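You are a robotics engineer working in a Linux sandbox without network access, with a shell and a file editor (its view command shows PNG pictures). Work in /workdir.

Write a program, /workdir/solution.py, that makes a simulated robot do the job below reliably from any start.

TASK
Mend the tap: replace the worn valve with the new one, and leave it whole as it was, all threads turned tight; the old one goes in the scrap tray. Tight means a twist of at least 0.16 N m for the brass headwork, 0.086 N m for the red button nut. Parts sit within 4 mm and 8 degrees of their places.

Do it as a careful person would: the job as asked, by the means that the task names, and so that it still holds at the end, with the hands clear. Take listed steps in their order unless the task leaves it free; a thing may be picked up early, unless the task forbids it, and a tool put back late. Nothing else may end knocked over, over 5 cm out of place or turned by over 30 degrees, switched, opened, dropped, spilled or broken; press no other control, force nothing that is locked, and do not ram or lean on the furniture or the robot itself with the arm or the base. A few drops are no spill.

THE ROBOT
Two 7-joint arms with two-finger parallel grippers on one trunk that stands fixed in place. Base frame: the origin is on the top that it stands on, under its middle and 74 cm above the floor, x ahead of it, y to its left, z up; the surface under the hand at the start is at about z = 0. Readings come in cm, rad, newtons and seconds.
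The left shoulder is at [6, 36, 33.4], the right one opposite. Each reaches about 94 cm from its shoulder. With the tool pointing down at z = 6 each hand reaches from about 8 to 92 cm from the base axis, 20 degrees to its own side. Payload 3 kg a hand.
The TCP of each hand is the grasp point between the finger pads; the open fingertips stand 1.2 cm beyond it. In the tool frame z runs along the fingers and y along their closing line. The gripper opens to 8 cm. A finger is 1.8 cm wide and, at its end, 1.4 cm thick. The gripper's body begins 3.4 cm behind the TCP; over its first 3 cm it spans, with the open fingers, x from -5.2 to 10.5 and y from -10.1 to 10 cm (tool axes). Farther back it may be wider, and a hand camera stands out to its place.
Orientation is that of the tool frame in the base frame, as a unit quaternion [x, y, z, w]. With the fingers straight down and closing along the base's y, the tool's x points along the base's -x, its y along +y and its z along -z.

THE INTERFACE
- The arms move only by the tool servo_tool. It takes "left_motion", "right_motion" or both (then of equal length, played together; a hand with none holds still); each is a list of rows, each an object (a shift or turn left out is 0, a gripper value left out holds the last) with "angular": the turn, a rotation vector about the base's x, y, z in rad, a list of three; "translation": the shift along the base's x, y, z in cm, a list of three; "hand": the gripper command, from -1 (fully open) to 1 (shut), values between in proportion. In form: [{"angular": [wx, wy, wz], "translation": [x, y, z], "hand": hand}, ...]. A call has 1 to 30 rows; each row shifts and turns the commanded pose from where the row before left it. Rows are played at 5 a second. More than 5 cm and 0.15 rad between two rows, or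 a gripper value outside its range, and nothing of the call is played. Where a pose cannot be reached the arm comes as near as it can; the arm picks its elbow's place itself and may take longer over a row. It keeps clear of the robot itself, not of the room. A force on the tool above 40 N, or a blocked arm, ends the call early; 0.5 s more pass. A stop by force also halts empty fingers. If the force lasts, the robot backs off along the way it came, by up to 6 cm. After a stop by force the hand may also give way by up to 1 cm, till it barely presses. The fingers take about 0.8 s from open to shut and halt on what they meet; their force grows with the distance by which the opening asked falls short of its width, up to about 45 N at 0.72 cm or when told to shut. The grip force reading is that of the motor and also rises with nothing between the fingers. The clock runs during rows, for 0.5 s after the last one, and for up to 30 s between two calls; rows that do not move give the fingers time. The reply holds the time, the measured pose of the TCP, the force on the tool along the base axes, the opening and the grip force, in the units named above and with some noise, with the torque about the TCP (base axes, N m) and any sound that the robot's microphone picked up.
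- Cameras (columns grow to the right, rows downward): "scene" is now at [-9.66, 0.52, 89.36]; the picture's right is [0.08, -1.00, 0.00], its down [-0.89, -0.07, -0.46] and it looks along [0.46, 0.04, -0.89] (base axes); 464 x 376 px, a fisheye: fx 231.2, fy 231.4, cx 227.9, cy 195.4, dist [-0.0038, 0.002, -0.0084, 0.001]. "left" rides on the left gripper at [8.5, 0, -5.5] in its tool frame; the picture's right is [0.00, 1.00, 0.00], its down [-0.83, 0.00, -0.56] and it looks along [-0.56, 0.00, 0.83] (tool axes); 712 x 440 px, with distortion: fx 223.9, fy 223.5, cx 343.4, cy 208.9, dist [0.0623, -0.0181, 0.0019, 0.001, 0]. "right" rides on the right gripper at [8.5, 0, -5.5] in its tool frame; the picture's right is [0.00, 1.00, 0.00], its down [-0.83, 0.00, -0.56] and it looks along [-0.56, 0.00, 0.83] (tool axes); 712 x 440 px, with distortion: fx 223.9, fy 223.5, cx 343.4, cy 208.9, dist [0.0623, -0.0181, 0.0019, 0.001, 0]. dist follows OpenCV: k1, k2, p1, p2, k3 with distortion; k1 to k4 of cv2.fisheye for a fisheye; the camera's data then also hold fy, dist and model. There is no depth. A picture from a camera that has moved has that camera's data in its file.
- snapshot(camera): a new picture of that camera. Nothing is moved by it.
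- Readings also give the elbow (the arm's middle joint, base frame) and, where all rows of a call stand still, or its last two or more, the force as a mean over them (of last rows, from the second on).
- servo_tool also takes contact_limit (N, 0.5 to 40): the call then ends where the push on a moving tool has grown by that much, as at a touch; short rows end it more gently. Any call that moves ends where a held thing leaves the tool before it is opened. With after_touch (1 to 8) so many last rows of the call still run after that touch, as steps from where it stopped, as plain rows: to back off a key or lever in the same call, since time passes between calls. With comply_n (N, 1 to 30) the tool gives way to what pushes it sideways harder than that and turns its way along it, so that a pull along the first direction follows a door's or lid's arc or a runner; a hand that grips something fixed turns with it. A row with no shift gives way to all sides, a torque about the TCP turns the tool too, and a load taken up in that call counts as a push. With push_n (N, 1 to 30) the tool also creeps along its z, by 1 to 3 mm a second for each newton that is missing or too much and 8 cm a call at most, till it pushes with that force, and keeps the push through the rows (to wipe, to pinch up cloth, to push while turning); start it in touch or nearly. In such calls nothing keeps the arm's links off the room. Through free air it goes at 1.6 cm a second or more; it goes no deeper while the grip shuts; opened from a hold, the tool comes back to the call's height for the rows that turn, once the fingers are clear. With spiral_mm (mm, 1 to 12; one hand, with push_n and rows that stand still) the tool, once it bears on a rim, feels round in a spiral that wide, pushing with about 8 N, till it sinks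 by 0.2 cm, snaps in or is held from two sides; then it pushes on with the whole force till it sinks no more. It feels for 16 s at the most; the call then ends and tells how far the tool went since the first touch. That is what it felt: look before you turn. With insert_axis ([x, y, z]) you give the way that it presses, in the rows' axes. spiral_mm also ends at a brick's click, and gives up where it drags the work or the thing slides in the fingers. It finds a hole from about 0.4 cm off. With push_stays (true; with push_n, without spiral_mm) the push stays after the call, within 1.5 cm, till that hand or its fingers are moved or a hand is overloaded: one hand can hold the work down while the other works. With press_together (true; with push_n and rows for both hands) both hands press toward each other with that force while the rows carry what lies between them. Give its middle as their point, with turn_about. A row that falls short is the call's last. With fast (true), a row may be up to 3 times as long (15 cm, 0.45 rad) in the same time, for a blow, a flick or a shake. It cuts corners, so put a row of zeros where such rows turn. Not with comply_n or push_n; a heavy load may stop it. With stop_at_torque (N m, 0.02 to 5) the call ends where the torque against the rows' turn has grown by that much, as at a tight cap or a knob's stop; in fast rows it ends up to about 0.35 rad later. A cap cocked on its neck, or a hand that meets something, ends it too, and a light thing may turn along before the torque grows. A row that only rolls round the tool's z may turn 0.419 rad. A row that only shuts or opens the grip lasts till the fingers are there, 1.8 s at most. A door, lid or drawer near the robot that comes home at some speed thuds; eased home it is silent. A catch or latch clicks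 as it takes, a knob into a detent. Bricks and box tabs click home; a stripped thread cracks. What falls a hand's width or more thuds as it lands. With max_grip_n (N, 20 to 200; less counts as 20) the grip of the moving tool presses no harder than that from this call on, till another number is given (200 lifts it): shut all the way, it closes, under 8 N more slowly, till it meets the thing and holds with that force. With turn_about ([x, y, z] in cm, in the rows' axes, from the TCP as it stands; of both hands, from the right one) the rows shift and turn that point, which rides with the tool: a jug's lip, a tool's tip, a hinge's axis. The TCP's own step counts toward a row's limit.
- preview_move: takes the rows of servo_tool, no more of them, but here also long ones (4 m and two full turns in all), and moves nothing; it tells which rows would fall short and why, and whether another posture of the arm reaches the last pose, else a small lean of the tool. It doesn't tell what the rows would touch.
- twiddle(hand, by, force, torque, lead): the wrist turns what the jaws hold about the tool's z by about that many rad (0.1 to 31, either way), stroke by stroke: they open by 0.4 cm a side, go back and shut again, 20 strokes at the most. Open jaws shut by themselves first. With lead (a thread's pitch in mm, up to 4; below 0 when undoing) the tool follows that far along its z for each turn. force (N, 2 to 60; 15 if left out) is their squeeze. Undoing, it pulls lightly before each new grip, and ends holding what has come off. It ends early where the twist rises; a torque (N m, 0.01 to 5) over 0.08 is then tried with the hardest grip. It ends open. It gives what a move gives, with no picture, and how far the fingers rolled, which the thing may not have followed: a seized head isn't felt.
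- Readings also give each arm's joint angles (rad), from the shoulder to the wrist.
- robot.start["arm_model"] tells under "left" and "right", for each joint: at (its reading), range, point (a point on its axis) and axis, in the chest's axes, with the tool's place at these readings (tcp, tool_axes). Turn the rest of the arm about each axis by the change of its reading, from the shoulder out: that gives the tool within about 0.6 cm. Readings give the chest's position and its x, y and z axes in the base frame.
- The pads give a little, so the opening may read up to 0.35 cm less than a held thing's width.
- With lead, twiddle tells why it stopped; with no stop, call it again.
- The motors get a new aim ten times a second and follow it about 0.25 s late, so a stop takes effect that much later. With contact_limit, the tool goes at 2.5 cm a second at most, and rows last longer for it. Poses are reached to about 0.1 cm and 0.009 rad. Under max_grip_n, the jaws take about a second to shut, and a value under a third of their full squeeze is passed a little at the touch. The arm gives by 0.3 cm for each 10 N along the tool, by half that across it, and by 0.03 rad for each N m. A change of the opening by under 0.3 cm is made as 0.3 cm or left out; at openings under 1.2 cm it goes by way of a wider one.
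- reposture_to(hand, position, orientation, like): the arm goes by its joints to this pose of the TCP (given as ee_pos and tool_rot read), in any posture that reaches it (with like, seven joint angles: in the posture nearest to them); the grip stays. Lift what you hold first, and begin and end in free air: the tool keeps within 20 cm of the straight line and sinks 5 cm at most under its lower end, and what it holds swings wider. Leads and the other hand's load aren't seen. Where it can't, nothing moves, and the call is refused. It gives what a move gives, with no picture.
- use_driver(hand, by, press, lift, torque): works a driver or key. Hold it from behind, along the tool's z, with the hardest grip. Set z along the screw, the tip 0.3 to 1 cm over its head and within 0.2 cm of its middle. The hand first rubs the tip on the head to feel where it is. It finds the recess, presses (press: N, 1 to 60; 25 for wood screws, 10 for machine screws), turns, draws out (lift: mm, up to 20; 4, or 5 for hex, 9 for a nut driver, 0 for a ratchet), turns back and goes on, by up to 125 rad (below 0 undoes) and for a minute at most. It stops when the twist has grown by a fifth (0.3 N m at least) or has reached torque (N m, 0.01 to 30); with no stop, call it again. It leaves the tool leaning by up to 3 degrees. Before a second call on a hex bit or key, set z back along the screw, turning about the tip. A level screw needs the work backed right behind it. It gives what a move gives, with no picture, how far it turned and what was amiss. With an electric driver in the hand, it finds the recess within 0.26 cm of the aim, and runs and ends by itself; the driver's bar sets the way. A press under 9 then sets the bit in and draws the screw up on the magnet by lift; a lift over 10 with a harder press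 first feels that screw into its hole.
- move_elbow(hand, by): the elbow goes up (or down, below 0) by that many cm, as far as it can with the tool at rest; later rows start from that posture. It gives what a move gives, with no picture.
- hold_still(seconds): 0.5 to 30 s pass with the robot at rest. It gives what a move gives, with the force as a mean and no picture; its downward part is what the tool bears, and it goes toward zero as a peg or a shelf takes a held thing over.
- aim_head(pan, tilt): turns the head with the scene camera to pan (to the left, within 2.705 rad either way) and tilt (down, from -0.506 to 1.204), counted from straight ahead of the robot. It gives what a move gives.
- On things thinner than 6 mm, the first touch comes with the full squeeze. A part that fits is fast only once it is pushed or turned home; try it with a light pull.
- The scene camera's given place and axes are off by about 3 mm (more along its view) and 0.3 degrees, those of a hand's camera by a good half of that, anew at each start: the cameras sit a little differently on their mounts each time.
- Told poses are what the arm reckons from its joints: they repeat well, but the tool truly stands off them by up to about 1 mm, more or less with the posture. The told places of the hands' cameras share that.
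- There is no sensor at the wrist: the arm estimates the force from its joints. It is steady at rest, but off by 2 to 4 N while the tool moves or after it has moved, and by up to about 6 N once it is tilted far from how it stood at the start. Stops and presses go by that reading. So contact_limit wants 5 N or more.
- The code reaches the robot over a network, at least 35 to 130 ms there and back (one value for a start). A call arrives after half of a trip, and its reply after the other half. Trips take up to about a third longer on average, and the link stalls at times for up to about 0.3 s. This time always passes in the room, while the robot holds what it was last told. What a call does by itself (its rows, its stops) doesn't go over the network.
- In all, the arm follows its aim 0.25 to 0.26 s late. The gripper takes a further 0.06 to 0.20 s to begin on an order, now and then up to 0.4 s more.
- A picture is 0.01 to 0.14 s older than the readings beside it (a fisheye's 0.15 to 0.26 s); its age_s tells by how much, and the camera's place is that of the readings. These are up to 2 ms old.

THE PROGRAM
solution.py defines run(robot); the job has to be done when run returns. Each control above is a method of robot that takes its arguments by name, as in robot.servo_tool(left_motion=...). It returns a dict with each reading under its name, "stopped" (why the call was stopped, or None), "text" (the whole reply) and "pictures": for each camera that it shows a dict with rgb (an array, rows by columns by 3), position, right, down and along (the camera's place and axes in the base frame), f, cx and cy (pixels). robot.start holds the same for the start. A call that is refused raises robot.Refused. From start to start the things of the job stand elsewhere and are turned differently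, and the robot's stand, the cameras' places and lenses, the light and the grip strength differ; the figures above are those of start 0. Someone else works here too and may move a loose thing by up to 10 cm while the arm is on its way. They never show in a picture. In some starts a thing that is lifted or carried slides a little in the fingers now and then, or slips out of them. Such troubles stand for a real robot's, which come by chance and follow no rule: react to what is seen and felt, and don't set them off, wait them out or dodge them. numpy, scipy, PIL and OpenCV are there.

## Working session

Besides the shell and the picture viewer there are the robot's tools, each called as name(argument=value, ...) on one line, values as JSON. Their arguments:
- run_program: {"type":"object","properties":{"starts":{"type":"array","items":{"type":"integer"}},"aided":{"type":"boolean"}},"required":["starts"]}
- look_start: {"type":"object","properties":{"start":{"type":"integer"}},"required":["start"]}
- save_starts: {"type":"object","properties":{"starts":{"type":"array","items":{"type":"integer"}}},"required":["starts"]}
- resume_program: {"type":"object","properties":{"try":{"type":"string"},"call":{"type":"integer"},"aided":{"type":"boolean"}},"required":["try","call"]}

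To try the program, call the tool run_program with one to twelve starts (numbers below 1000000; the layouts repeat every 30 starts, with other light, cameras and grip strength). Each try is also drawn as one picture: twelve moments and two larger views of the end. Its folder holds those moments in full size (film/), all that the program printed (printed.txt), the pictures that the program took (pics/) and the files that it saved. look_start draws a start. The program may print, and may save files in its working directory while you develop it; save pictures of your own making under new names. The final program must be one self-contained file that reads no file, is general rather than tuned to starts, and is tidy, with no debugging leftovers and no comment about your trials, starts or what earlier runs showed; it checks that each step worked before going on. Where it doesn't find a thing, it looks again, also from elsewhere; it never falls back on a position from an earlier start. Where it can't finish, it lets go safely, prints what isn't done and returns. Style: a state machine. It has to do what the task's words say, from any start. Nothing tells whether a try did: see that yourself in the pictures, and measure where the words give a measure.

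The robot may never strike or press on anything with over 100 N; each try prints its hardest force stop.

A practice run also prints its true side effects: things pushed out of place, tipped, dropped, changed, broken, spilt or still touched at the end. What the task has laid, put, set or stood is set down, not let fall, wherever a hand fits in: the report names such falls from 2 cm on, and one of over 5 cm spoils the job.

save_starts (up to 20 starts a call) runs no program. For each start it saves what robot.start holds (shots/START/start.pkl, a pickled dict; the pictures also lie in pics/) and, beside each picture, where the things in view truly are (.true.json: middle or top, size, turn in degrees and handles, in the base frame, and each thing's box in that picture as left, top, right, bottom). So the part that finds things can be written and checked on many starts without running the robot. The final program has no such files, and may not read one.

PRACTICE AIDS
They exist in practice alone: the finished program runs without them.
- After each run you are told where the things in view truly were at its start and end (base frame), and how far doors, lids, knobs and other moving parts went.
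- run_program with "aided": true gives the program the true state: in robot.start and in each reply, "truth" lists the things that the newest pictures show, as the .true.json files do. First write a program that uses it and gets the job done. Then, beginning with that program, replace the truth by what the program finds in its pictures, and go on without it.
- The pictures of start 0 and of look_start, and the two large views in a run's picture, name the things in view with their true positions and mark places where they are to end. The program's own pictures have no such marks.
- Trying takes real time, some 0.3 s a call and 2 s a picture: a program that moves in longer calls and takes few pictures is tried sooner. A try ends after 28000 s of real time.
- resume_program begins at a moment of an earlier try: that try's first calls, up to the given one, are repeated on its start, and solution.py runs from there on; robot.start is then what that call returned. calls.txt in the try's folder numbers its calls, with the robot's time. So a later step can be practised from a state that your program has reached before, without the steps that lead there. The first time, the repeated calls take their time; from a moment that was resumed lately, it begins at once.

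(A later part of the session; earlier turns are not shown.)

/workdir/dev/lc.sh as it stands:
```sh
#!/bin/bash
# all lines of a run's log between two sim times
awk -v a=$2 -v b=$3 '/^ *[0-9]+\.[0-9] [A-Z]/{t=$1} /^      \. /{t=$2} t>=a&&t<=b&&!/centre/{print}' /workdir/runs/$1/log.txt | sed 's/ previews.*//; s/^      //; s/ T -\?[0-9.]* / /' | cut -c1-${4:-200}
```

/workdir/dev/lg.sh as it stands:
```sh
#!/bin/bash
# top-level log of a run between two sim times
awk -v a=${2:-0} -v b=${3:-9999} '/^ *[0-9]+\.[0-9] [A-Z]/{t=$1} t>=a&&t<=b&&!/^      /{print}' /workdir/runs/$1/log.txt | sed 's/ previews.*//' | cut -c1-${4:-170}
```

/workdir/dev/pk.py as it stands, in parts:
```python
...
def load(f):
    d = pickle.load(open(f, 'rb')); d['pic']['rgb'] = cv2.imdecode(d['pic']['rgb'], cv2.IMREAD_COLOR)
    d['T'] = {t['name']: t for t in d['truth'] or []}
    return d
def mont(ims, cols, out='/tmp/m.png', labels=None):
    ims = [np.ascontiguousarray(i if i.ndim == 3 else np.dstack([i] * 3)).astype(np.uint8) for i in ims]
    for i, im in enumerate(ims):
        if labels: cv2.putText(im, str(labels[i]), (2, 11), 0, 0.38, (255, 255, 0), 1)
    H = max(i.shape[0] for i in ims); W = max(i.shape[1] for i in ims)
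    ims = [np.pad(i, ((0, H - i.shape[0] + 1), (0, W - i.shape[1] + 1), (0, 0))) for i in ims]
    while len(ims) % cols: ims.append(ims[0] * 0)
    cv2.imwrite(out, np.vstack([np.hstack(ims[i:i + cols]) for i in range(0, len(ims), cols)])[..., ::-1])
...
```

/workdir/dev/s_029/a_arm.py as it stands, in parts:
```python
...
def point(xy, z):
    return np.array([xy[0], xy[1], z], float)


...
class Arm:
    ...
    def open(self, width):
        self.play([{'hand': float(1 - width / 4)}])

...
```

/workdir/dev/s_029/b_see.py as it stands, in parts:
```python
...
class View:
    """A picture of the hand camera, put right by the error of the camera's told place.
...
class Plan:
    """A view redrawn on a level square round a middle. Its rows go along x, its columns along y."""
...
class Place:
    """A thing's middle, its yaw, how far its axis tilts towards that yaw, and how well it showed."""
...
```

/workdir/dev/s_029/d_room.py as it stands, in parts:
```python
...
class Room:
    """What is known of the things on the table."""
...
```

```bash
cd /workdir; dev/lc.sh 030_start34 158 186 215| grep -v find_part; echo; dev/lc.sh 030_start34 203 227 215 | grep -v find_part; echo;  dev/lc.sh 030_start31 438 445 215| grep -v find_part; echo; dev/lc.sh 030_start38 628 640 215| grep -v find_part; echo; dev/lc.sh 030_start42 434 447 215| grep -v find_part
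```

```text
.  159.5 servo 7   [36.53, -11.75, 20.0] F [0.1, -1.6, -2.5] w 2.92 q [1.1, -0.3, -0.5, 2.9, -2.4, 0.4, -0.7] 
.  160.6 servo 3   [36.49, -11.68, 10.42] F [-0.7, -0.9, -1.5] w 2.92 q [1.3, 0.0, -0.5, 2.8, -2.7, 0.6, -0.2] 
   INJECTED DROP cross handle [36.51, -11.76, 10.49] lean -0.87
.  161.6 servo 1 [-0.2250000000000001]  [36.45, -11.73, 10.44] F [-0.2, -1.1, -1.6] w 4.91 q [1.3, 0.0, -0.5, 2.8, -2.7, 0.6, -0.2] 
.  164.3 servo 1 [1.0] {'max_grip_n': 22} [36.45, -11.72, 10.43] F [-0.3, -1.0, -1.5] w 0.0 q [1.3, 0.0, -0.5, 2.8, -2.7, 0.6, -0.2] 
   TROUBLE in set_down : injected drop
 164.3 RECOVER cross handle
.  165.0 servo 1   [36.46, -11.73, 10.54] F [-0.4, -1.3, -1.7] w 0.0 q [1.3, 0.0, -0.5, 2.8, -2.7, 0.6, -0.2] 
.  166.4 servo 1 [-0.5]  [36.46, -11.73, 10.53] F [-0.5, -1.3, -1.9] w 6.04 q [1.3, 0.0, -0.5, 2.8, -2.7, 0.6, -0.2] 
 166.4 FIND cross handle
   first_in_reach [30.87, -13.92, 8.65] yaw 3.52 lean 0.00
.  168.7 servo 7 [-1.0]  [30.86, -13.91, 9.41] F [0.5, 1.0, 1.3] w 8.01 q [1.5, 0.5, -1.0, 2.4, -2.3, -0.6, -0.5] 
.  169.4 servo 1   [30.89, -13.92, 8.7] F [-0.8, 1.3, 1.6] w 8.01 q [1.5, 0.5, -1.0, 2.5, -2.3, -0.6, -0.5] 
   examine [36.4, -11.7] -> None | true [44.0, -5.8, 0.7] yaw 9.0 tilt 0
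.  170.8 servo 2   [30.9, -14.0, 13.56] F [-1.8, 0.5, -1.1] w 8.01 q [1.3, 0.3, -0.6, 2.4, -2.9, -0.6, 0.0] 
.  171.6 servo 27 [-1.0]  [30.7, -13.71, 13.85] F [-1.8, 0.0, 0.1] w 8.01 q [1.3, 0.3, -0.7, 2.4, -2.9, -0.6, 0.1] 
.  172.3 servo 26   [30.49, -13.52, 14.11] F [-1.8, 0.2, 1.4] w 8.01 q [1.3, 0.2, -0.7, 2.4, -2.9, -0.6, 0.2] 
.  174.3 servo 8 [-1.0]  [42.42, -28.59, 12.44] F [-1.2, -1.1, 1.9] w 8.01 q [0.6, 0.3, -0.5, 2.3, -2.9, -0.6, -0.3] 
.  175.1 servo 26   [42.27, -28.49, 12.57] F [-0.4, -0.4, 1.1] w 8.01 q [0.6, 0.3, -0.5, 2.3, -2.8, -0.6, -0.3] 
.  176.5 servo 12 [-1.0]  [40.22, -18.52, 12.34] F [-0.8, 0.2, 1.3] w 8.01 q [0.8, 0.4, -0.4, 2.2, -2.9, -0.6, -0.2] 
.  177.3 servo 22   [40.1, -18.31, 12.48] F [-0.6, 0.4, 1.3] w 8.01 q [0.8, 0.4, -0.4, 2.2, -2.9, -0.6, -0.1] 
locate TRAY [25.19, -16.25, 2.5] yaw 102 tilt 0 score 0.26
   first_in_reach [32.17, -6.82, 9.05] yaw 0.60 lean 0.00
.  182.5 servo 10 [-1.0]  [40.22, -34.59, 1.27] F [0.3, 0.9, 1.8] w 8.01 q [0.2, 0.5, -0.3, 2.4, -2.5, -0.3, -1.0] stopped in row 8 (right hand): the force on the tool passed its limit at 93 N (the reading
   TROUBLE in examine : stopped in row 8 (right hand): the force on the tool passed its limit at 93 N (the readings are from after the stop); the commanded pose is now the measured one
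   first_in_reach [21.52, -21.45, 9.05] yaw 3.09 lean 0.00
.  184.2 servo 4   [40.14, -34.52, 13.34] F [-1.5, 0.0, -0.7] w 8.01 q [0.5, 0.3, -0.6, 2.4, -2.9, -0.6, -0.6] 

.  203.0 servo 1   [44.18, -3.25, 12.78] F [0.8, -1.2, 2.1] w 8.01 q [0.5, 0.5, -0.0, 2.0, -2.4, -0.6, 1.5] 
   examine [44.0, -5.8] -> [44.06, -5.85, 0.65] yaw 8 tilt 0 score 0.54 | true [44.0, -5.8, 0.7] yaw 9.0 tilt 0
 203.0 TAKE spindle collar
.  204.5 servo 2   [44.04, -3.34, 17.48] F [0.3, -0.1, 1.6] w 8.01 q [0.2, 0.4, 0.4, 2.0, -2.8, -0.6, 1.9] 
.  205.8 servo 7 [0.65]  [43.38, -2.45, 17.45] F [-0.3, -0.5, 1.3] w 5.51 q [0.2, 0.4, 0.4, 1.9, -2.9, -0.6, 2.0] 
.  206.5 servo 7   [42.68, -1.75, 17.37] F [0.6, -2.2, 0.6] w 3.5 q [0.3, 0.4, 0.4, 1.9, -2.9, -0.6, 2.0] 
.  207.2 servo 1 [0.65]  [42.69, -1.75, 17.38] F [0.1, -2.3, 0.9] w 1.62 q [0.3, 0.4, 0.4, 1.9, -2.9, -0.6, 2.0] 
.  209.4 servo 8  {'contact_limit': 7} [42.64, -1.69, 14.51] F [-0.7, -0.8, 0.9] w 1.5 q [0.4, 0.5, 0.2, 2.0, -2.7, -0.5, 1.8] 
.  211.6 servo 8  {'contact_limit': 6} [42.68, -1.7, 13.4] F [-0.3, -0.9, 1.3] w 1.5 q [0.5, 0.5, -0.0, 2.0, -2.5, -0.5, 1.6] 
   feel foot-seat None
   TROUBLE in take : it is not on the tap
 211.6 RECOVER spindle collar
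.  212.4 servo 1   [42.72, -1.69, 13.45] F [-0.6, -0.3, 1.4] w 1.5 q [0.5, 0.5, -0.0, 2.0, -2.5, -0.6, 1.6] 
.  213.3 servo 1 [0.19999999999999996]  [42.72, -1.69, 13.45] F [-0.5, -0.4, 1.4] w 3.2 q [0.5, 0.5, -0.0, 2.0, -2.5, -0.6, 1.6] 
 213.3 FIND spindle collar
.  214.1 servo 1   [42.7, -1.71, 13.71] F [-0.5, -0.2, 0.7] w 3.2 q [0.5, 0.5, -0.0, 2.0, -2.5, -0.6, 1.6] 
.  215.2 servo 12 [-1.0]  [39.25, -1.46, 18.01] F [-0.9, -0.6, 0.3] w 8.01 q [1.0, 0.3, -0.4, 2.1, -2.6, -0.6, 2.1] 
.  216.0 servo 10   [38.91, -1.5, 18.17] F [0.1, -0.2, -1.0] w 8.01 q [1.1, 0.3, -0.5, 2.1, -2.5, -0.6, 2.1] 
.  217.8 servo 8 [-1.0]  [49.49, -14.88, 16.68] F [2.6, 0.5, -0.4] w 8.01 q [0.1, 0.4, 0.2, 2.0, -2.9, -0.6, 2.0] 
.  218.6 servo 10   [48.91, -15.03, 17.48] F [1.2, 0.3, 0.2] w 8.01 q [0.1, 0.4, 0.2, 2.0, -2.9, -0.6, 2.1] 
.  219.8 servo 12 [-1.0]  [47.7, -9.57, 17.35] F [-0.2, -1.9, -0.2] w 8.01 q [0.3, 0.4, 0.2, 2.0, -2.8, -0.6, 2.1] 
.  220.5 servo 11   [47.07, -8.69, 17.69] F [0.6, -0.9, 0.5] w 8.01 q [0.4, 0.4, 0.1, 2.0, -2.8, -0.6, 2.1] 
locate TRAY [24.84, -6.86, 2.5] yaw 120 tilt 0 score 0.04
   first_in_reach [45.49, 18.65, 12.88] yaw 0.60 lean 0.00
.  226.5 servo 7 [-1.0]  [58.92, -9.72, 1.52] F [0.3, -0.6, -0.1] w 8.01 q [0.4, 0.9, -0.1, 1.5, -2.5, -0.6, 1.8] stopped in row 7 (right hand): the arm was blocked (hand on something outside); the comman
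   TROUBLE in examine : stopped in row 7 (right hand): the arm was blocked (hand on something outside); the commanded pose is now the measured one
   TROUBLE in first_in_reach : the hand cannot get there
   TROUBLE in examine : the hand cannot get there
   TROUBLE in first_in_reach : the hand cannot get there
   TROUBLE in examine : the hand cannot get there
   TROUBLE in first_in_reach : the hand cannot get there
   TROUBLE in examine : the hand cannot get there
   TROUBLE in first_in_reach : the hand cannot get there
   TROUBLE in examine : the hand cannot get there
   TROUBLE in first_in_reach : the hand cannot get there
   TROUBLE in examine : the hand cannot get there
   TROUBLE in first_in_reach : the hand cannot get there
   TROUBLE in examine : the hand cannot get there
   TROUBLE in first_in_reach : the hand cannot get there
   TROUBLE in examine : the hand cannot get there
   TROUBLE in first_in_reach : the hand cannot get there
   TROUBLE in examine : the hand cannot get there
   TROUBLE in first_in_reach : the hand cannot get there
   TROUBLE in examine : the hand cannot get there
   TROUBLE in first_in_reach : the hand cannot get there
   TROUBLE in examine : the hand cannot get there
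   TROUBLE in first_in_reach : the hand cannot get there
   TROUBLE in examine : the hand cannot get there

.  440.2 servo 4   [31.1, 39.51, 23.09] F [1.3, 0.7, 0.2] w 8.0 q [1.0, 1.2, 0.8, 0.6, -0.7, 1.5, -2.3] 
.  444.3 servo 17 [-1.0]  [59.45, -3.99, 23.05] F [1.3, 0.0, 1.8] w 8.0 q [-0.3, 0.5, 1.0, 1.9, -0.6, 1.0, -2.5] stopped in row 17 (right hand): the force on the tool passed its limit at 47 N (the readin
   TROUBLE in examine : stopped in row 17 (right hand): the force on the tool passed its limit at 47 N (the readings are from after the stop); the commanded pose is now the measured one
   first_in_reach [30.96, 37.49, 13.99] yaw 3.45 lean 0.00

.  629.2 servo 1   [34.17, 0.74, 13.59] F [1.6, -0.6, 1.1] w 7.96 q [-0.8, -0.7, 1.8, 2.4, 1.0, 0.9, 0.1] 
.  630.5 servo 4 [-1.0]  [39.39, -11.14, 13.58] F [0.3, -0.9, -0.5] w 7.96 q [-0.9, -0.7, 1.6, 2.6, 1.0, 0.8, -0.1] 
.  631.3 servo 1   [39.4, -11.11, 11.84] F [0.7, -0.5, 0.9] w 7.96 q [-0.9, -0.7, 1.7, 2.6, 1.1, 0.8, -0.2] 
   examine [33.4, -11.4] -> None | true [29.6, -1.5, 1.3] yaw 140.0 tilt 90
   first_in_reach [30.76, -13.63, 11.75] yaw 0.06 lean 0.00
.  633.3 servo 3 [-1.0]  [30.72, -13.66, 11.85] F [0.3, -1.7, 0.9] w 7.96 q [-0.5, -0.7, 1.5, 2.8, 1.2, 0.7, -0.1] 
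   examine [24.8, -14.0] -> None | true [29.6, -1.5, 1.3] yaw 140.0 tilt 90
   first_in_reach [73.43, 2.36, 11.35] yaw 0.06 lean 0.00
.  635.2 servo 1   [30.73, -13.6, 13.59] F [-0.4, 0.2, -0.1] w 7.96 q [-0.4, -0.7, 1.4, 2.8, 1.1, 0.8, -0.1] 
.  638.6 servo 14 [-1.0]  [69.79, 0.92, 13.56] F [-4.3, -2.2, 2.1] w 7.96 q [-2.0, -1.1, 2.1, 1.3, 0.9, 1.2, 0.1] stopped in row 14 (right hand): the force on the tool passed its limit at 102 N (the readi
   TROUBLE in examine : stopped in row 14 (right hand): the force on the tool passed its limit at 102 N (the readings are from after the stop); the commanded pose is now the measured one
   TROUBLE in find : it is nowhere to be seen
 638.6 GIVE_UP brass headwork
.  639.3 servo 1   [69.74, 0.94, 13.58] F [-0.3, -0.4, 0.8] w 7.96 q [-2.0, -1.1, 2.1, 1.3, 0.9, 1.2, 0.1] 

.  444.1 servo 10 [-1.0]  [10.14, -64.8, -4.11] F [-1.4, 0.9, 1.9] w 7.95 q [-2.9, -1.5, 2.1, 2.5, 1.4, 1.4, -1.2] 
.  445.9 servo 25   [13.48, -56.31, -0.92] F [1.6, 2.1, -0.3] w 7.42 q [-2.3, -1.3, 2.2, 2.8, 1.6, 1.2, -1.5] stopped in row 6 (right hand): the force on the tool passed its limit at 80 N (the reading
   TROUBLE in examine : stopped in row 6 (right hand): the force on the tool passed its limit at 80 N (the readings are from after the stop); the commanded pose is now the measured one
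   TROUBLE in first_in_reach : the hand cannot get there
   TROUBLE in examine : the hand cannot get there
   TROUBLE in first_in_reach : the hand cannot get there
   TROUBLE in examine : the hand cannot get there
   TROUBLE in first_in_reach : the hand cannot get there
   TROUBLE in examine : the hand cannot get there
   TROUBLE in find : it is nowhere to be seen
 445.9 RECOVER brass headwork
```

```bash
cd /workdir; ls runs/030_start38/film runs/030_start31/film | tr '\n' ' '; python3 - <<'E'
import sys; sys.path.insert(0,'dev')
from pk import *
a=cv2.imread(sorted(glob.glob('runs/030_start38/film/*'))[0])[...,::-1]; b=cv2.imread(sorted(glob.glob('runs/030_start38/film/*'))[-1])[...,::-1]
ims=[cv2.resize(x,None,fx=1.3,fy=1.3) for x in (a,b)]
for s in (38,31):
    d=load(sorted(glob.glob('runs/030_start%d/*.pk'%s))[1]); ims.append(cv2.resize(d['pic']['rgb'],None,fx=0.85,fy=0.85))
mont(ims,2)
E
dev/lc.sh 030_start31 430 445 215| grep -v find_part
```

```text
runs/030_start31/film: 00_0s.png 01_25s.png 02_67s.png 03_92s.png 04_117s.png 05_145s.png 06_202s.png 07_252s.png 08_320s.png 09_397s.png 10_547s.png 11_623s.png  runs/030_start38/film: 00_0s.png 01_25s.png 02_53s.png 03_91s.png 04_121s.png 05_150s.png 06_198s.png 07_248s.png 08_312s.png 09_443s.png 10_546s.png 11_643s.png .  431.5 servo 2   [25.94, -13.55, 15.71] F [2.0, -0.1, 0.1] w 8.0 q [0.3, -0.5, 0.7, 3.0, 0.6, 0.6, -0.1] 
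.  436.9 servo 24 [-1.0]  [31.05, 39.48, 15.65] F [1.6, -0.5, 1.4] w 8.0 q [0.9, 1.2, 0.8, 0.8, -0.8, 1.4, -2.3] 
.  437.9 servo 1   [31.07, 39.44, 12.49] F [1.0, 1.0, 0.7] w 8.0 q [0.9, 1.3, 0.8, 0.8, -0.8, 1.3, -2.3] 
   TROUBLE in first_in_reach : the hand cannot get there
   examine [36.1, 42.9] -> None | true [40.1, -8.0, 1.3] yaw -116.0 tilt 90
   first_in_reach [62.82, -8.38, 11.35] yaw 3.35 lean 0.00
.  440.2 servo 4   [31.1, 39.51, 23.09] F [1.3, 0.7, 0.2] w 8.0 q [1.0, 1.2, 0.8, 0.6, -0.7, 1.5, -2.3] 
.  444.3 servo 17 [-1.0]  [59.45, -3.99, 23.05] F [1.3, 0.0, 1.8] w 8.0 q [-0.3, 0.5, 1.0, 1.9, -0.6, 1.0, -2.5] stopped in row 17 (right hand): the force on the tool passed its limit at 47 N (the readin
   TROUBLE in examine : stopped in row 17 (right hand): the force on the tool passed its limit at 47 N (the readings are from after the stop); the commanded pose is now the measured one
   first_in_reach [30.96, 37.49, 13.99] yaw 3.45 lean 0.00
```

View /tmp/m.png

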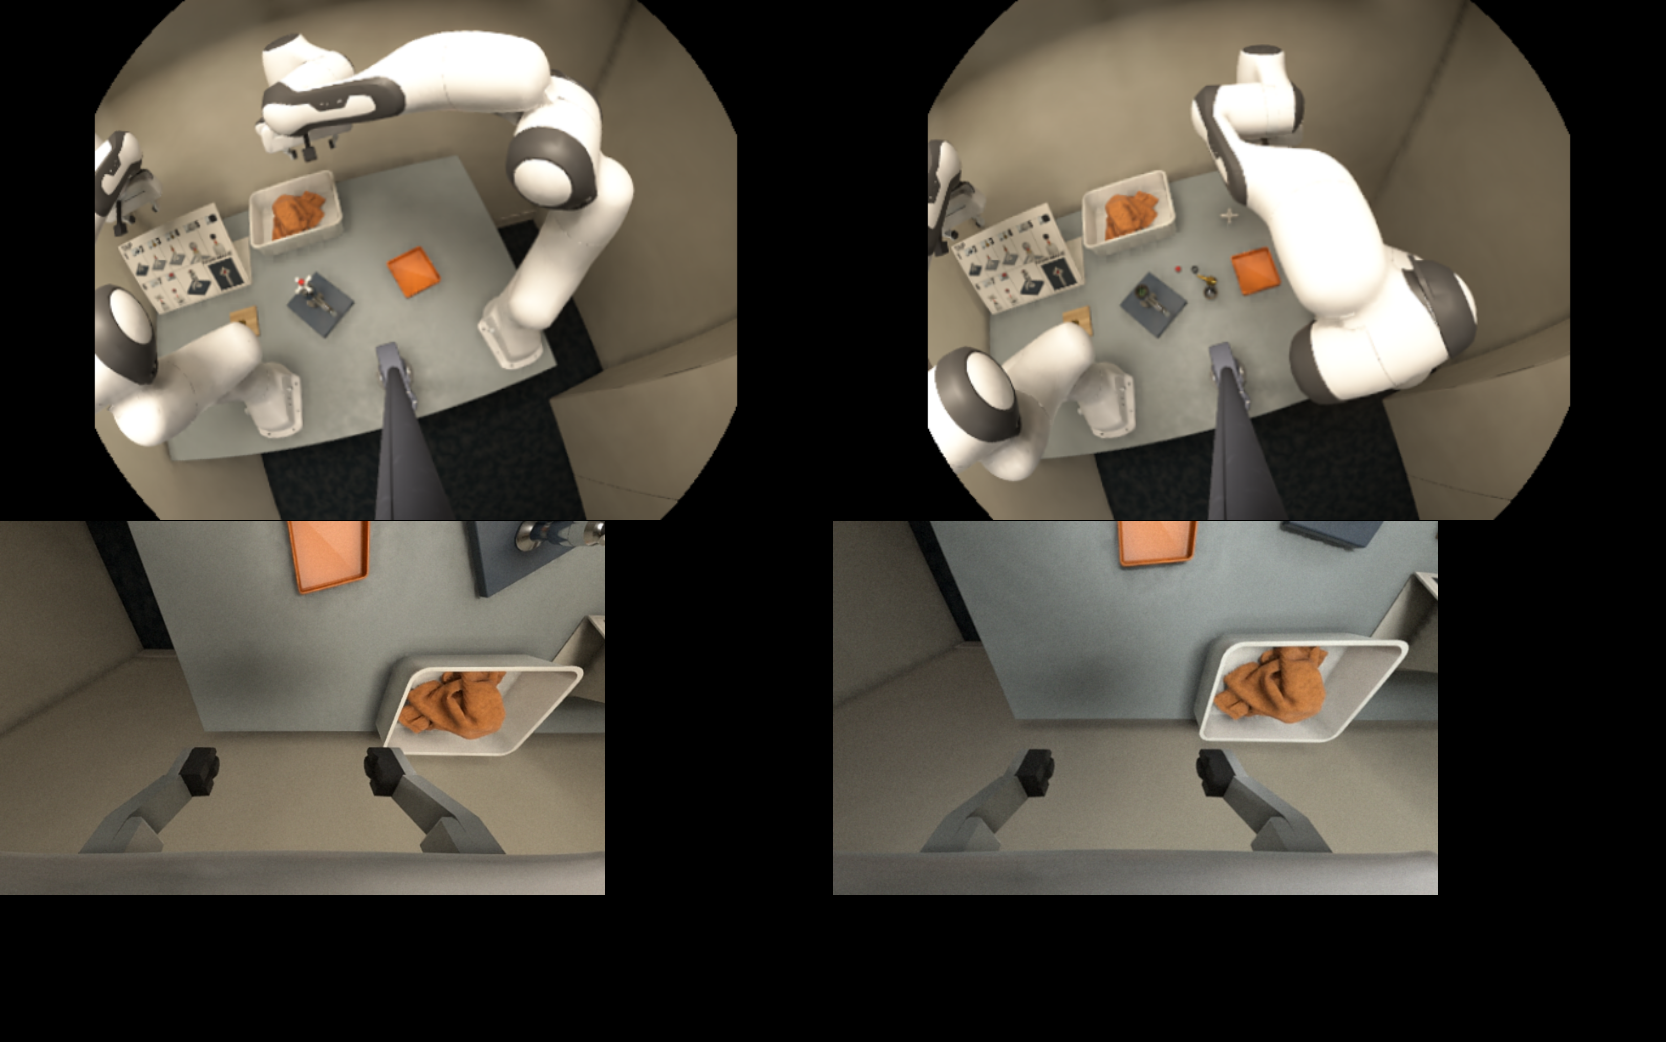

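```bash
cd /workdir; for s in 31 37 38 42 47; do echo "== $s"; grep -h "INJECTED\|examine \[" runs/030_start$s/log.txt | grep -v "None | true.*tilt 90$" | sed 's/^ *examine //; s/ score / /' | cut -c1-140 | head -14; done; dev/lg.sh 030_start37 440 | grep -v "RECOVER\|-1.0025" | tail -14
```

```text
== 31
   INJECTED DROP cross handle [31.72, -3.17, 10.37] lean -0.79
[31.7, -3.2] -> None | true [35.5, -10.0, 0.7] yaw -52.0 tilt 0
[28.6, -20.9] -> [30.95, -19.46, 0.65] yaw 0 tilt 180 0.38 | true [35.5, -10.0, 0.7] yaw -52.0 tilt 0
   INJECTED DROP spindle collar [34.15, -6.96, 10.0] lean -0.78
[34.2, -7.0] -> None | true [41.3, -3.0, 0.6] yaw -143.0 tilt 0
[41.2, -2.9] -> [41.22, -3.0, 0.6] yaw 1 tilt 0 0.81 | true [41.3, -3.0, 0.6] yaw -143.0 tilt 0
   INJECTED DROP bell cover [35.77, -9.49, 11.27] lean -0.65
[35.7, -9.4] -> [34.22, -11.03, 1.5] yaw 3 tilt 0 0.38 | true [34.2, -11.2, 2.1] yaw -102.0 tilt 22
   INJECTED DROP brass headwork [34.72, -4.4, 10.93] lean -0.79
[21.7, 34.8] -> None | true [40.1, -8.0, 1.3] yaw -116.0 tilt 90 (old)
[35.9, 37.8] -> None | true [40.1, -8.0, 1.3] yaw -116.0 tilt 90 (old)
[37.2, 40.6] -> None | true [40.1, -8.0, 1.3] yaw -116.0 tilt 90 (old)
[33.3, 33.1] -> None | true [40.1, -8.0, 1.3] yaw -116.0 tilt 90 (old)
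[29.4, -10.4] -> None | true [40.1, -8.0, 1.3] yaw -116.0 tilt 90 (old)
== 37
   INJECTED DROP cross handle [25.22, 4.13, 15.43] lean -0.79
[25.1, 4.1] -> [25.67, 5.33, 0.65] yaw 72 tilt 0 0.75 | true [25.5, 5.2, 0.7] yaw 72.0 tilt 0
   INJECTED DROP spindle collar [28.34, 4.66, 15.12] lean -0.71
[33.2, 0.0] -> [33.25, 0.19, 1.03] yaw 6 tilt 90 0.70 | true [33.1, 0.1, 1.0] yaw 96.0 tilt 90
   INJECTED DROP bell cover [34.89, -6.94, 11.26] lean -0.69
[35.0, -7.0] -> None | true [53.8, -5.6, 2.6] yaw -107.0 tilt 85 (old)
[35.6, 35.3] -> None | true [53.8, -5.6, 2.6] yaw -107.0 tilt 85 (old)
[58.1, -6.7] -> [58.26, -6.87, 1.5] yaw 0 tilt 180 0.76 | true [53.8, -5.6, 2.6] yaw -107.0 tilt 85 (old)
   INJECTED DROP brass headwork [37.28, -11.56, 11.14] lean -0.75
[37.3, -11.5] -> [36.92, -13.16, 3.35] yaw 79 tilt 0 0.46 | true [22.9, 15.9, 12.3] yaw -138.0 tilt 0 (old)
   INJECTED DROP worn valve [24.7, -5.88, 10.63] lean -0.76
[24.8, -5.9] -> None | true -
[16.6, -10.1] -> [16.69, -10.2, 0.78] yaw 208 tilt 107 0.50 | true -
[16.7, -10.2] -> [16.64, -10.21, 0.78] yaw 207 tilt 107 0.41 | true -
== 38
   INJECTED DROP cross handle [38.2, -2.94, 10.03] lean -0.60
[38.2, -2.9] -> None | true [49.9, -14.8, 0.7] yaw 74.0 tilt 180
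[33.7, -10.4] -> None | true [49.9, -14.8, 0.7] yaw 74.0 tilt 180
[32.0, -19.2] -> None | true [49.9, -14.8, 0.7] yaw 74.0 tilt 180
[47.0, -48.5] -> None | true [49.9, -14.8, 0.7] yaw 74.0 tilt 180
[49.7, -14.8] -> [49.92, -14.86, 0.65] yaw 73 tilt 180 1.00 | true [49.9, -14.8, 0.7] yaw 74.0 tilt 180
   INJECTED DROP spindle collar [29.38, 7.61, 16.64] lean -0.75
[29.3, 7.6] -> None | true [33.9, 0.9, 0.6] yaw -168.0 tilt 180
[33.6, 0.8] -> [33.93, 0.86, 0.6] yaw 0 tilt 0 0.69 | true [33.9, 0.9, 0.6] yaw -168.0 tilt 180
   INJECTED DROP bell cover [37.19, -1.08, 11.26] lean -0.70
[37.1, -1.1] -> None | true [24.3, -1.9, 1.5] yaw 138.0 tilt 180
[43.6, 40.1] -> None | true [24.3, -1.9, 1.5] yaw 138.0 tilt 180
[24.5, -1.7] -> [24.38, -1.95, 1.5] yaw 1 tilt 180 0.73 | true [24.3, -1.9, 1.5] yaw 138.0 tilt 180
   INJECTED DROP brass headwork [36.01, 1.1, 10.83] lean -0.87
== 42
   INJECTED DROP cross handle [28.33, 18.07, 17.98] lean 0.00
[28.4, 18.1] -> [28.05, 18.9, 0.65] yaw 9 tilt 0 0.70 | true [28.1, 18.9, 0.7] yaw -81.0 tilt 0
   INJECTED DROP spindle collar [38.71, -12.04, 10.0] lean -0.51
[38.7, -12.1] -> None | true [56.6, -18.1, 1.0] yaw 156.0 tilt 90 (old)
[56.2, -18.1] -> [56.6, -18.06, 1.03] yaw 245 tilt 90 0.73 | true [56.6, -18.1, 1.0] yaw 156.0 tilt 90
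   INJECTED DROP bell cover [39.37, -12.82, 11.8] lean -0.91
[39.4, -12.8] -> None | true [35.9, -12.7, 1.5] yaw -107.0 tilt 0
[35.9, -12.7] -> [35.93, -12.59, 1.5] yaw -21 tilt 0 0.56 | true [35.9, -12.7, 1.5] yaw -107.0 tilt 0
   INJECTED DROP brass headwork [37.83, -8.26, 11.25] lean -0.57
[37.8, -8.3] -> None | true [30.0, -7.5, 2.5] yaw -107.0 tilt 62
[35.5, -13.4] -> None | true [30.0, -7.5, 2.5] yaw -107.0 tilt 62
[29.1, -10.4] -> None | true [30.0, -7.5, 2.5] yaw -107.0 tilt 62
[31.3, -9.5] -> None | true [30.0, -7.5, 2.5] yaw -107.0 tilt 62
[29.5, -19.5] -> None | true [30.0, -7.5, 2.5] yaw -107.0 tilt 62
== 47
   INJECTED DROP cross handle [26.86, 0.3, 10.4] lean -0.81
[26.9, 0.3] -> None | true [34.0, 4.6, 0.7] yaw -70.0 tilt 0
[33.5, -25.8] -> None | true [34.0, 4.6, 0.7] yaw -70.0 tilt 0
[33.2, -20.8] -> None | true [34.0, 4.6, 0.7] yaw -70.0 tilt 0
[34.0, 4.7] -> [34.04, 4.58, 0.65] yaw 19 tilt 0 0.70 | true [34.0, 4.6, 0.7] yaw -70.0 tilt 0
   INJECTED DROP spindle collar [27.27, 4.22, 13.04] lean -0.87
[27.3, 4.1] -> None | true [27.6, -4.6, 0.6] yaw -59.0 tilt 180
[27.4, -4.5] -> [27.57, -4.59, 0.6] yaw -1 tilt 0 0.75 | true [27.6, -4.6, 0.6] yaw -59.0 tilt 180
   INJECTED DROP bell cover [38.13, -5.88, 12.69] lean -0.77
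[38.1, -5.9] -> None | true [14.5, -14.6, 2.0] yaw 69.0 tilt 92
[32.3, -26.2] -> None | true [14.5, -14.6, 2.0] yaw 69.0 tilt 92
[31.5, -19.5] -> None | true [14.5, -14.6, 2.0] yaw 69.0 tilt 92
[30.1, -15.6] -> None | true [14.5, -14.6, 2.0] yaw 69.0 tilt 92
[13.8, -14.8] -> [14.42, -14.86, 2.07] yaw 335 tilt 90 0.43 | true [14.5, -14.6, 2.0] yaw 69.0 tilt 92
   first_in_reach [21.56, -6.7, 10.05] yaw 0.60 lean 0.00
   first_in_reach [16.68, -10.2, 10.05] yaw 2.17 lean 0.00
   first_in_reach [16.68, -10.2, 10.05] yaw 3.74 lean 0.00
   examine [16.6, -10.1] -> [16.69, -10.2, 0.78] yaw 208 tilt 107 score 0.50 | true -
 472.8 FIND worn valve
   first_in_reach [10.94, -8.47, 10.05] yaw 2.85 lean 0.00
   first_in_reach [16.65, -10.2, 10.05] yaw 1.28 lean 0.00
   first_in_reach [16.65, -10.2, 10.05] yaw -0.29 lean 0.00
   examine [16.7, -10.2] -> [16.64, -10.21, 0.78] yaw 207 tilt 107 score 0.41 | true -
 483.4 PICK worn valve
   TROUBLE in first_in_reach : the hand cannot get there
   TROUBLE in pick : the hand cannot get there
 491.8 GIVE_UP worn valve
END 492.6 troubles {'cross handle': 1, 'spindle collar': 1, 'bell cover': 1, 'brass headwork': 1, 'worn valve': 12}
```

```bash
cd /workdir; ls -d runs/*/ | while read d; do ls $d | grep -q "003_survey.*pk" && echo -n "$(basename $d) "; done; echo; cat > /tmp/t3.py <<'E'
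exec(open('/workdir/dev/base.py').read())
import re
seen=set(); ims=[]; labs=[]
for f in sorted(glob.glob(R+'*/003_survey*.pk'))[::-1]:
    run=f.split('/')[-2]; s=int(run.split('start')[1])%30
    if s in seen: continue
    seen.add(s)
    ds=[load(g) for g in sorted(glob.glob(R+run+'/00[123]_survey*.pk'))]
    views=[View(d['pic'],np.zeros(8)) for d in ds]
    T={}; [T.update(d['T']) for d in ds]
    room=Room(); t=T['pillar tap']; room.tap=Place(np.array(t['centre'],float))
    plans = [Plan(view, point(room.tap.xy, 0), 65, 0.5) for view in views]
    near = np.linalg.norm(plans[0].xy - room.tap.xy, axis=-1) < 25
    table = np.zeros(near.shape, bool)
    for plan in plans:
        smooth = cv2.erode(np.uint8((plan.steepness < 0.02) & plan.seen), np.ones((2, 2)))
        labels = cv2.connectedComponents(smooth, connectivity=4)[1]
        table |= labels == np.bincount(labels[near & (smooth > 0)], minlength=2)[1:].argmax() + 1
    table = cv2.morphologyEx(np.uint8(table), cv2.MORPH_CLOSE, np.ones((3, 3)))
    xy=plans[0].xy[table>0]
    tub=T.get('white washing tub',{}).get('centre')
    print(run, 'tub',tub, 'far %.1f'%xy[:,0].max(), 'p98 %.1f'%np.percentile(xy[:,0],98),'right %.1f left %.1f'%(xy[:,1].min(),xy[:,1].max()))
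    im=np.uint8(np.clip(np.exp(plans[1].tone)-12,0,255)); im[...,1]=np.where(table>0,im[...,1]//2+100,im[...,1]); ims.append(im[::-1,::-1]); labs.append(run)
mont(ims[:20],5,labels=labs)
E
python3 /tmp/t3.py
```

```text
021_start14 022_start1 022_start10 022_start17 022_start23 022_start3 022_start7 023_start0 023_start2 023_start26 023_start28 023_start29 023_start8 025_start33 025_start40 025_start44 026_start18 026_start33 026_start44 026_start7 027_start18 027_start33 027_start44 027_start5 027_start7 028_start18 028_start33 028_start44 028_start5 028_start7 029_start32 029_start35 029_start36 029_start41 029_start44 029_start53 029_start56 029_start59 030_start31 030_start34 030_start37 030_start38 030_start42 030_start47 
030_start47 tub [54.0, 8.0, 4.5] far 65.6 p98 64.6 right -49.7 left 28.3
030_start42 tub [54.0, 13.0, 4.5] far 65.8 p98 64.3 right -49.5 left 74.5
030_start38 tub [59.0, 18.0, 4.5] far 69.8 p98 68.3 right -44.2 left 78.8
030_start37 tub [54.0, 13.0, 4.5] far 65.9 p98 64.4 right -48.0 left 68.5
030_start34 tub [54.0, 13.0, 4.5] far 65.4 p98 63.9 right -49.8 left 68.2
030_start31 tub [54.0, 13.0, 4.5] far 65.5 p98 64.0 right -49.4 left 73.6
029_start59 tub [59.0, 13.0, 4.5] far 70.1 p98 68.6 right -50.0 left 74.0
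029_start56 tub None far 75.4 p98 73.4 right -44.2 left 75.3
029_start53 tub [49.0, 3.0, 4.5] far 60.8 p98 59.3 right -59.0 left 58.5
029_start44 tub [54.0, 18.0, 4.5] far 65.9 p98 64.1 right -44.8 left 79.2
029_start41 tub [59.0, 18.0, 4.5] far 71.0 p98 69.0 right -41.4 left 79.1
029_start36 tub [54.0, 8.0, 4.5] far 65.7 p98 64.2 right -48.6 left 69.4
029_start35 tub [54.0, 13.0, 4.5] far 65.8 p98 64.3 right -49.0 left 74.5
029_start32 tub [59.0, 18.0, 4.5] far 70.5 p98 69.0 right -44.6 left 74.9
028_start33 tub None far 75.6 p98 73.6 right -50.5 left 74.5
028_start18 tub [54.0, 8.0, 4.5] far 65.2 p98 63.7 right -53.9 left 70.1
025_start40 tub None far 75.5 p98 73.0 right -54.4 left 70.1
023_start28 tub None far 75.4 p98 73.9 right -43.9 left 35.1
023_start0 tub [59.0, 3.0, 4.5] far 70.7 p98 69.2 right -56.6 left 63.9
```

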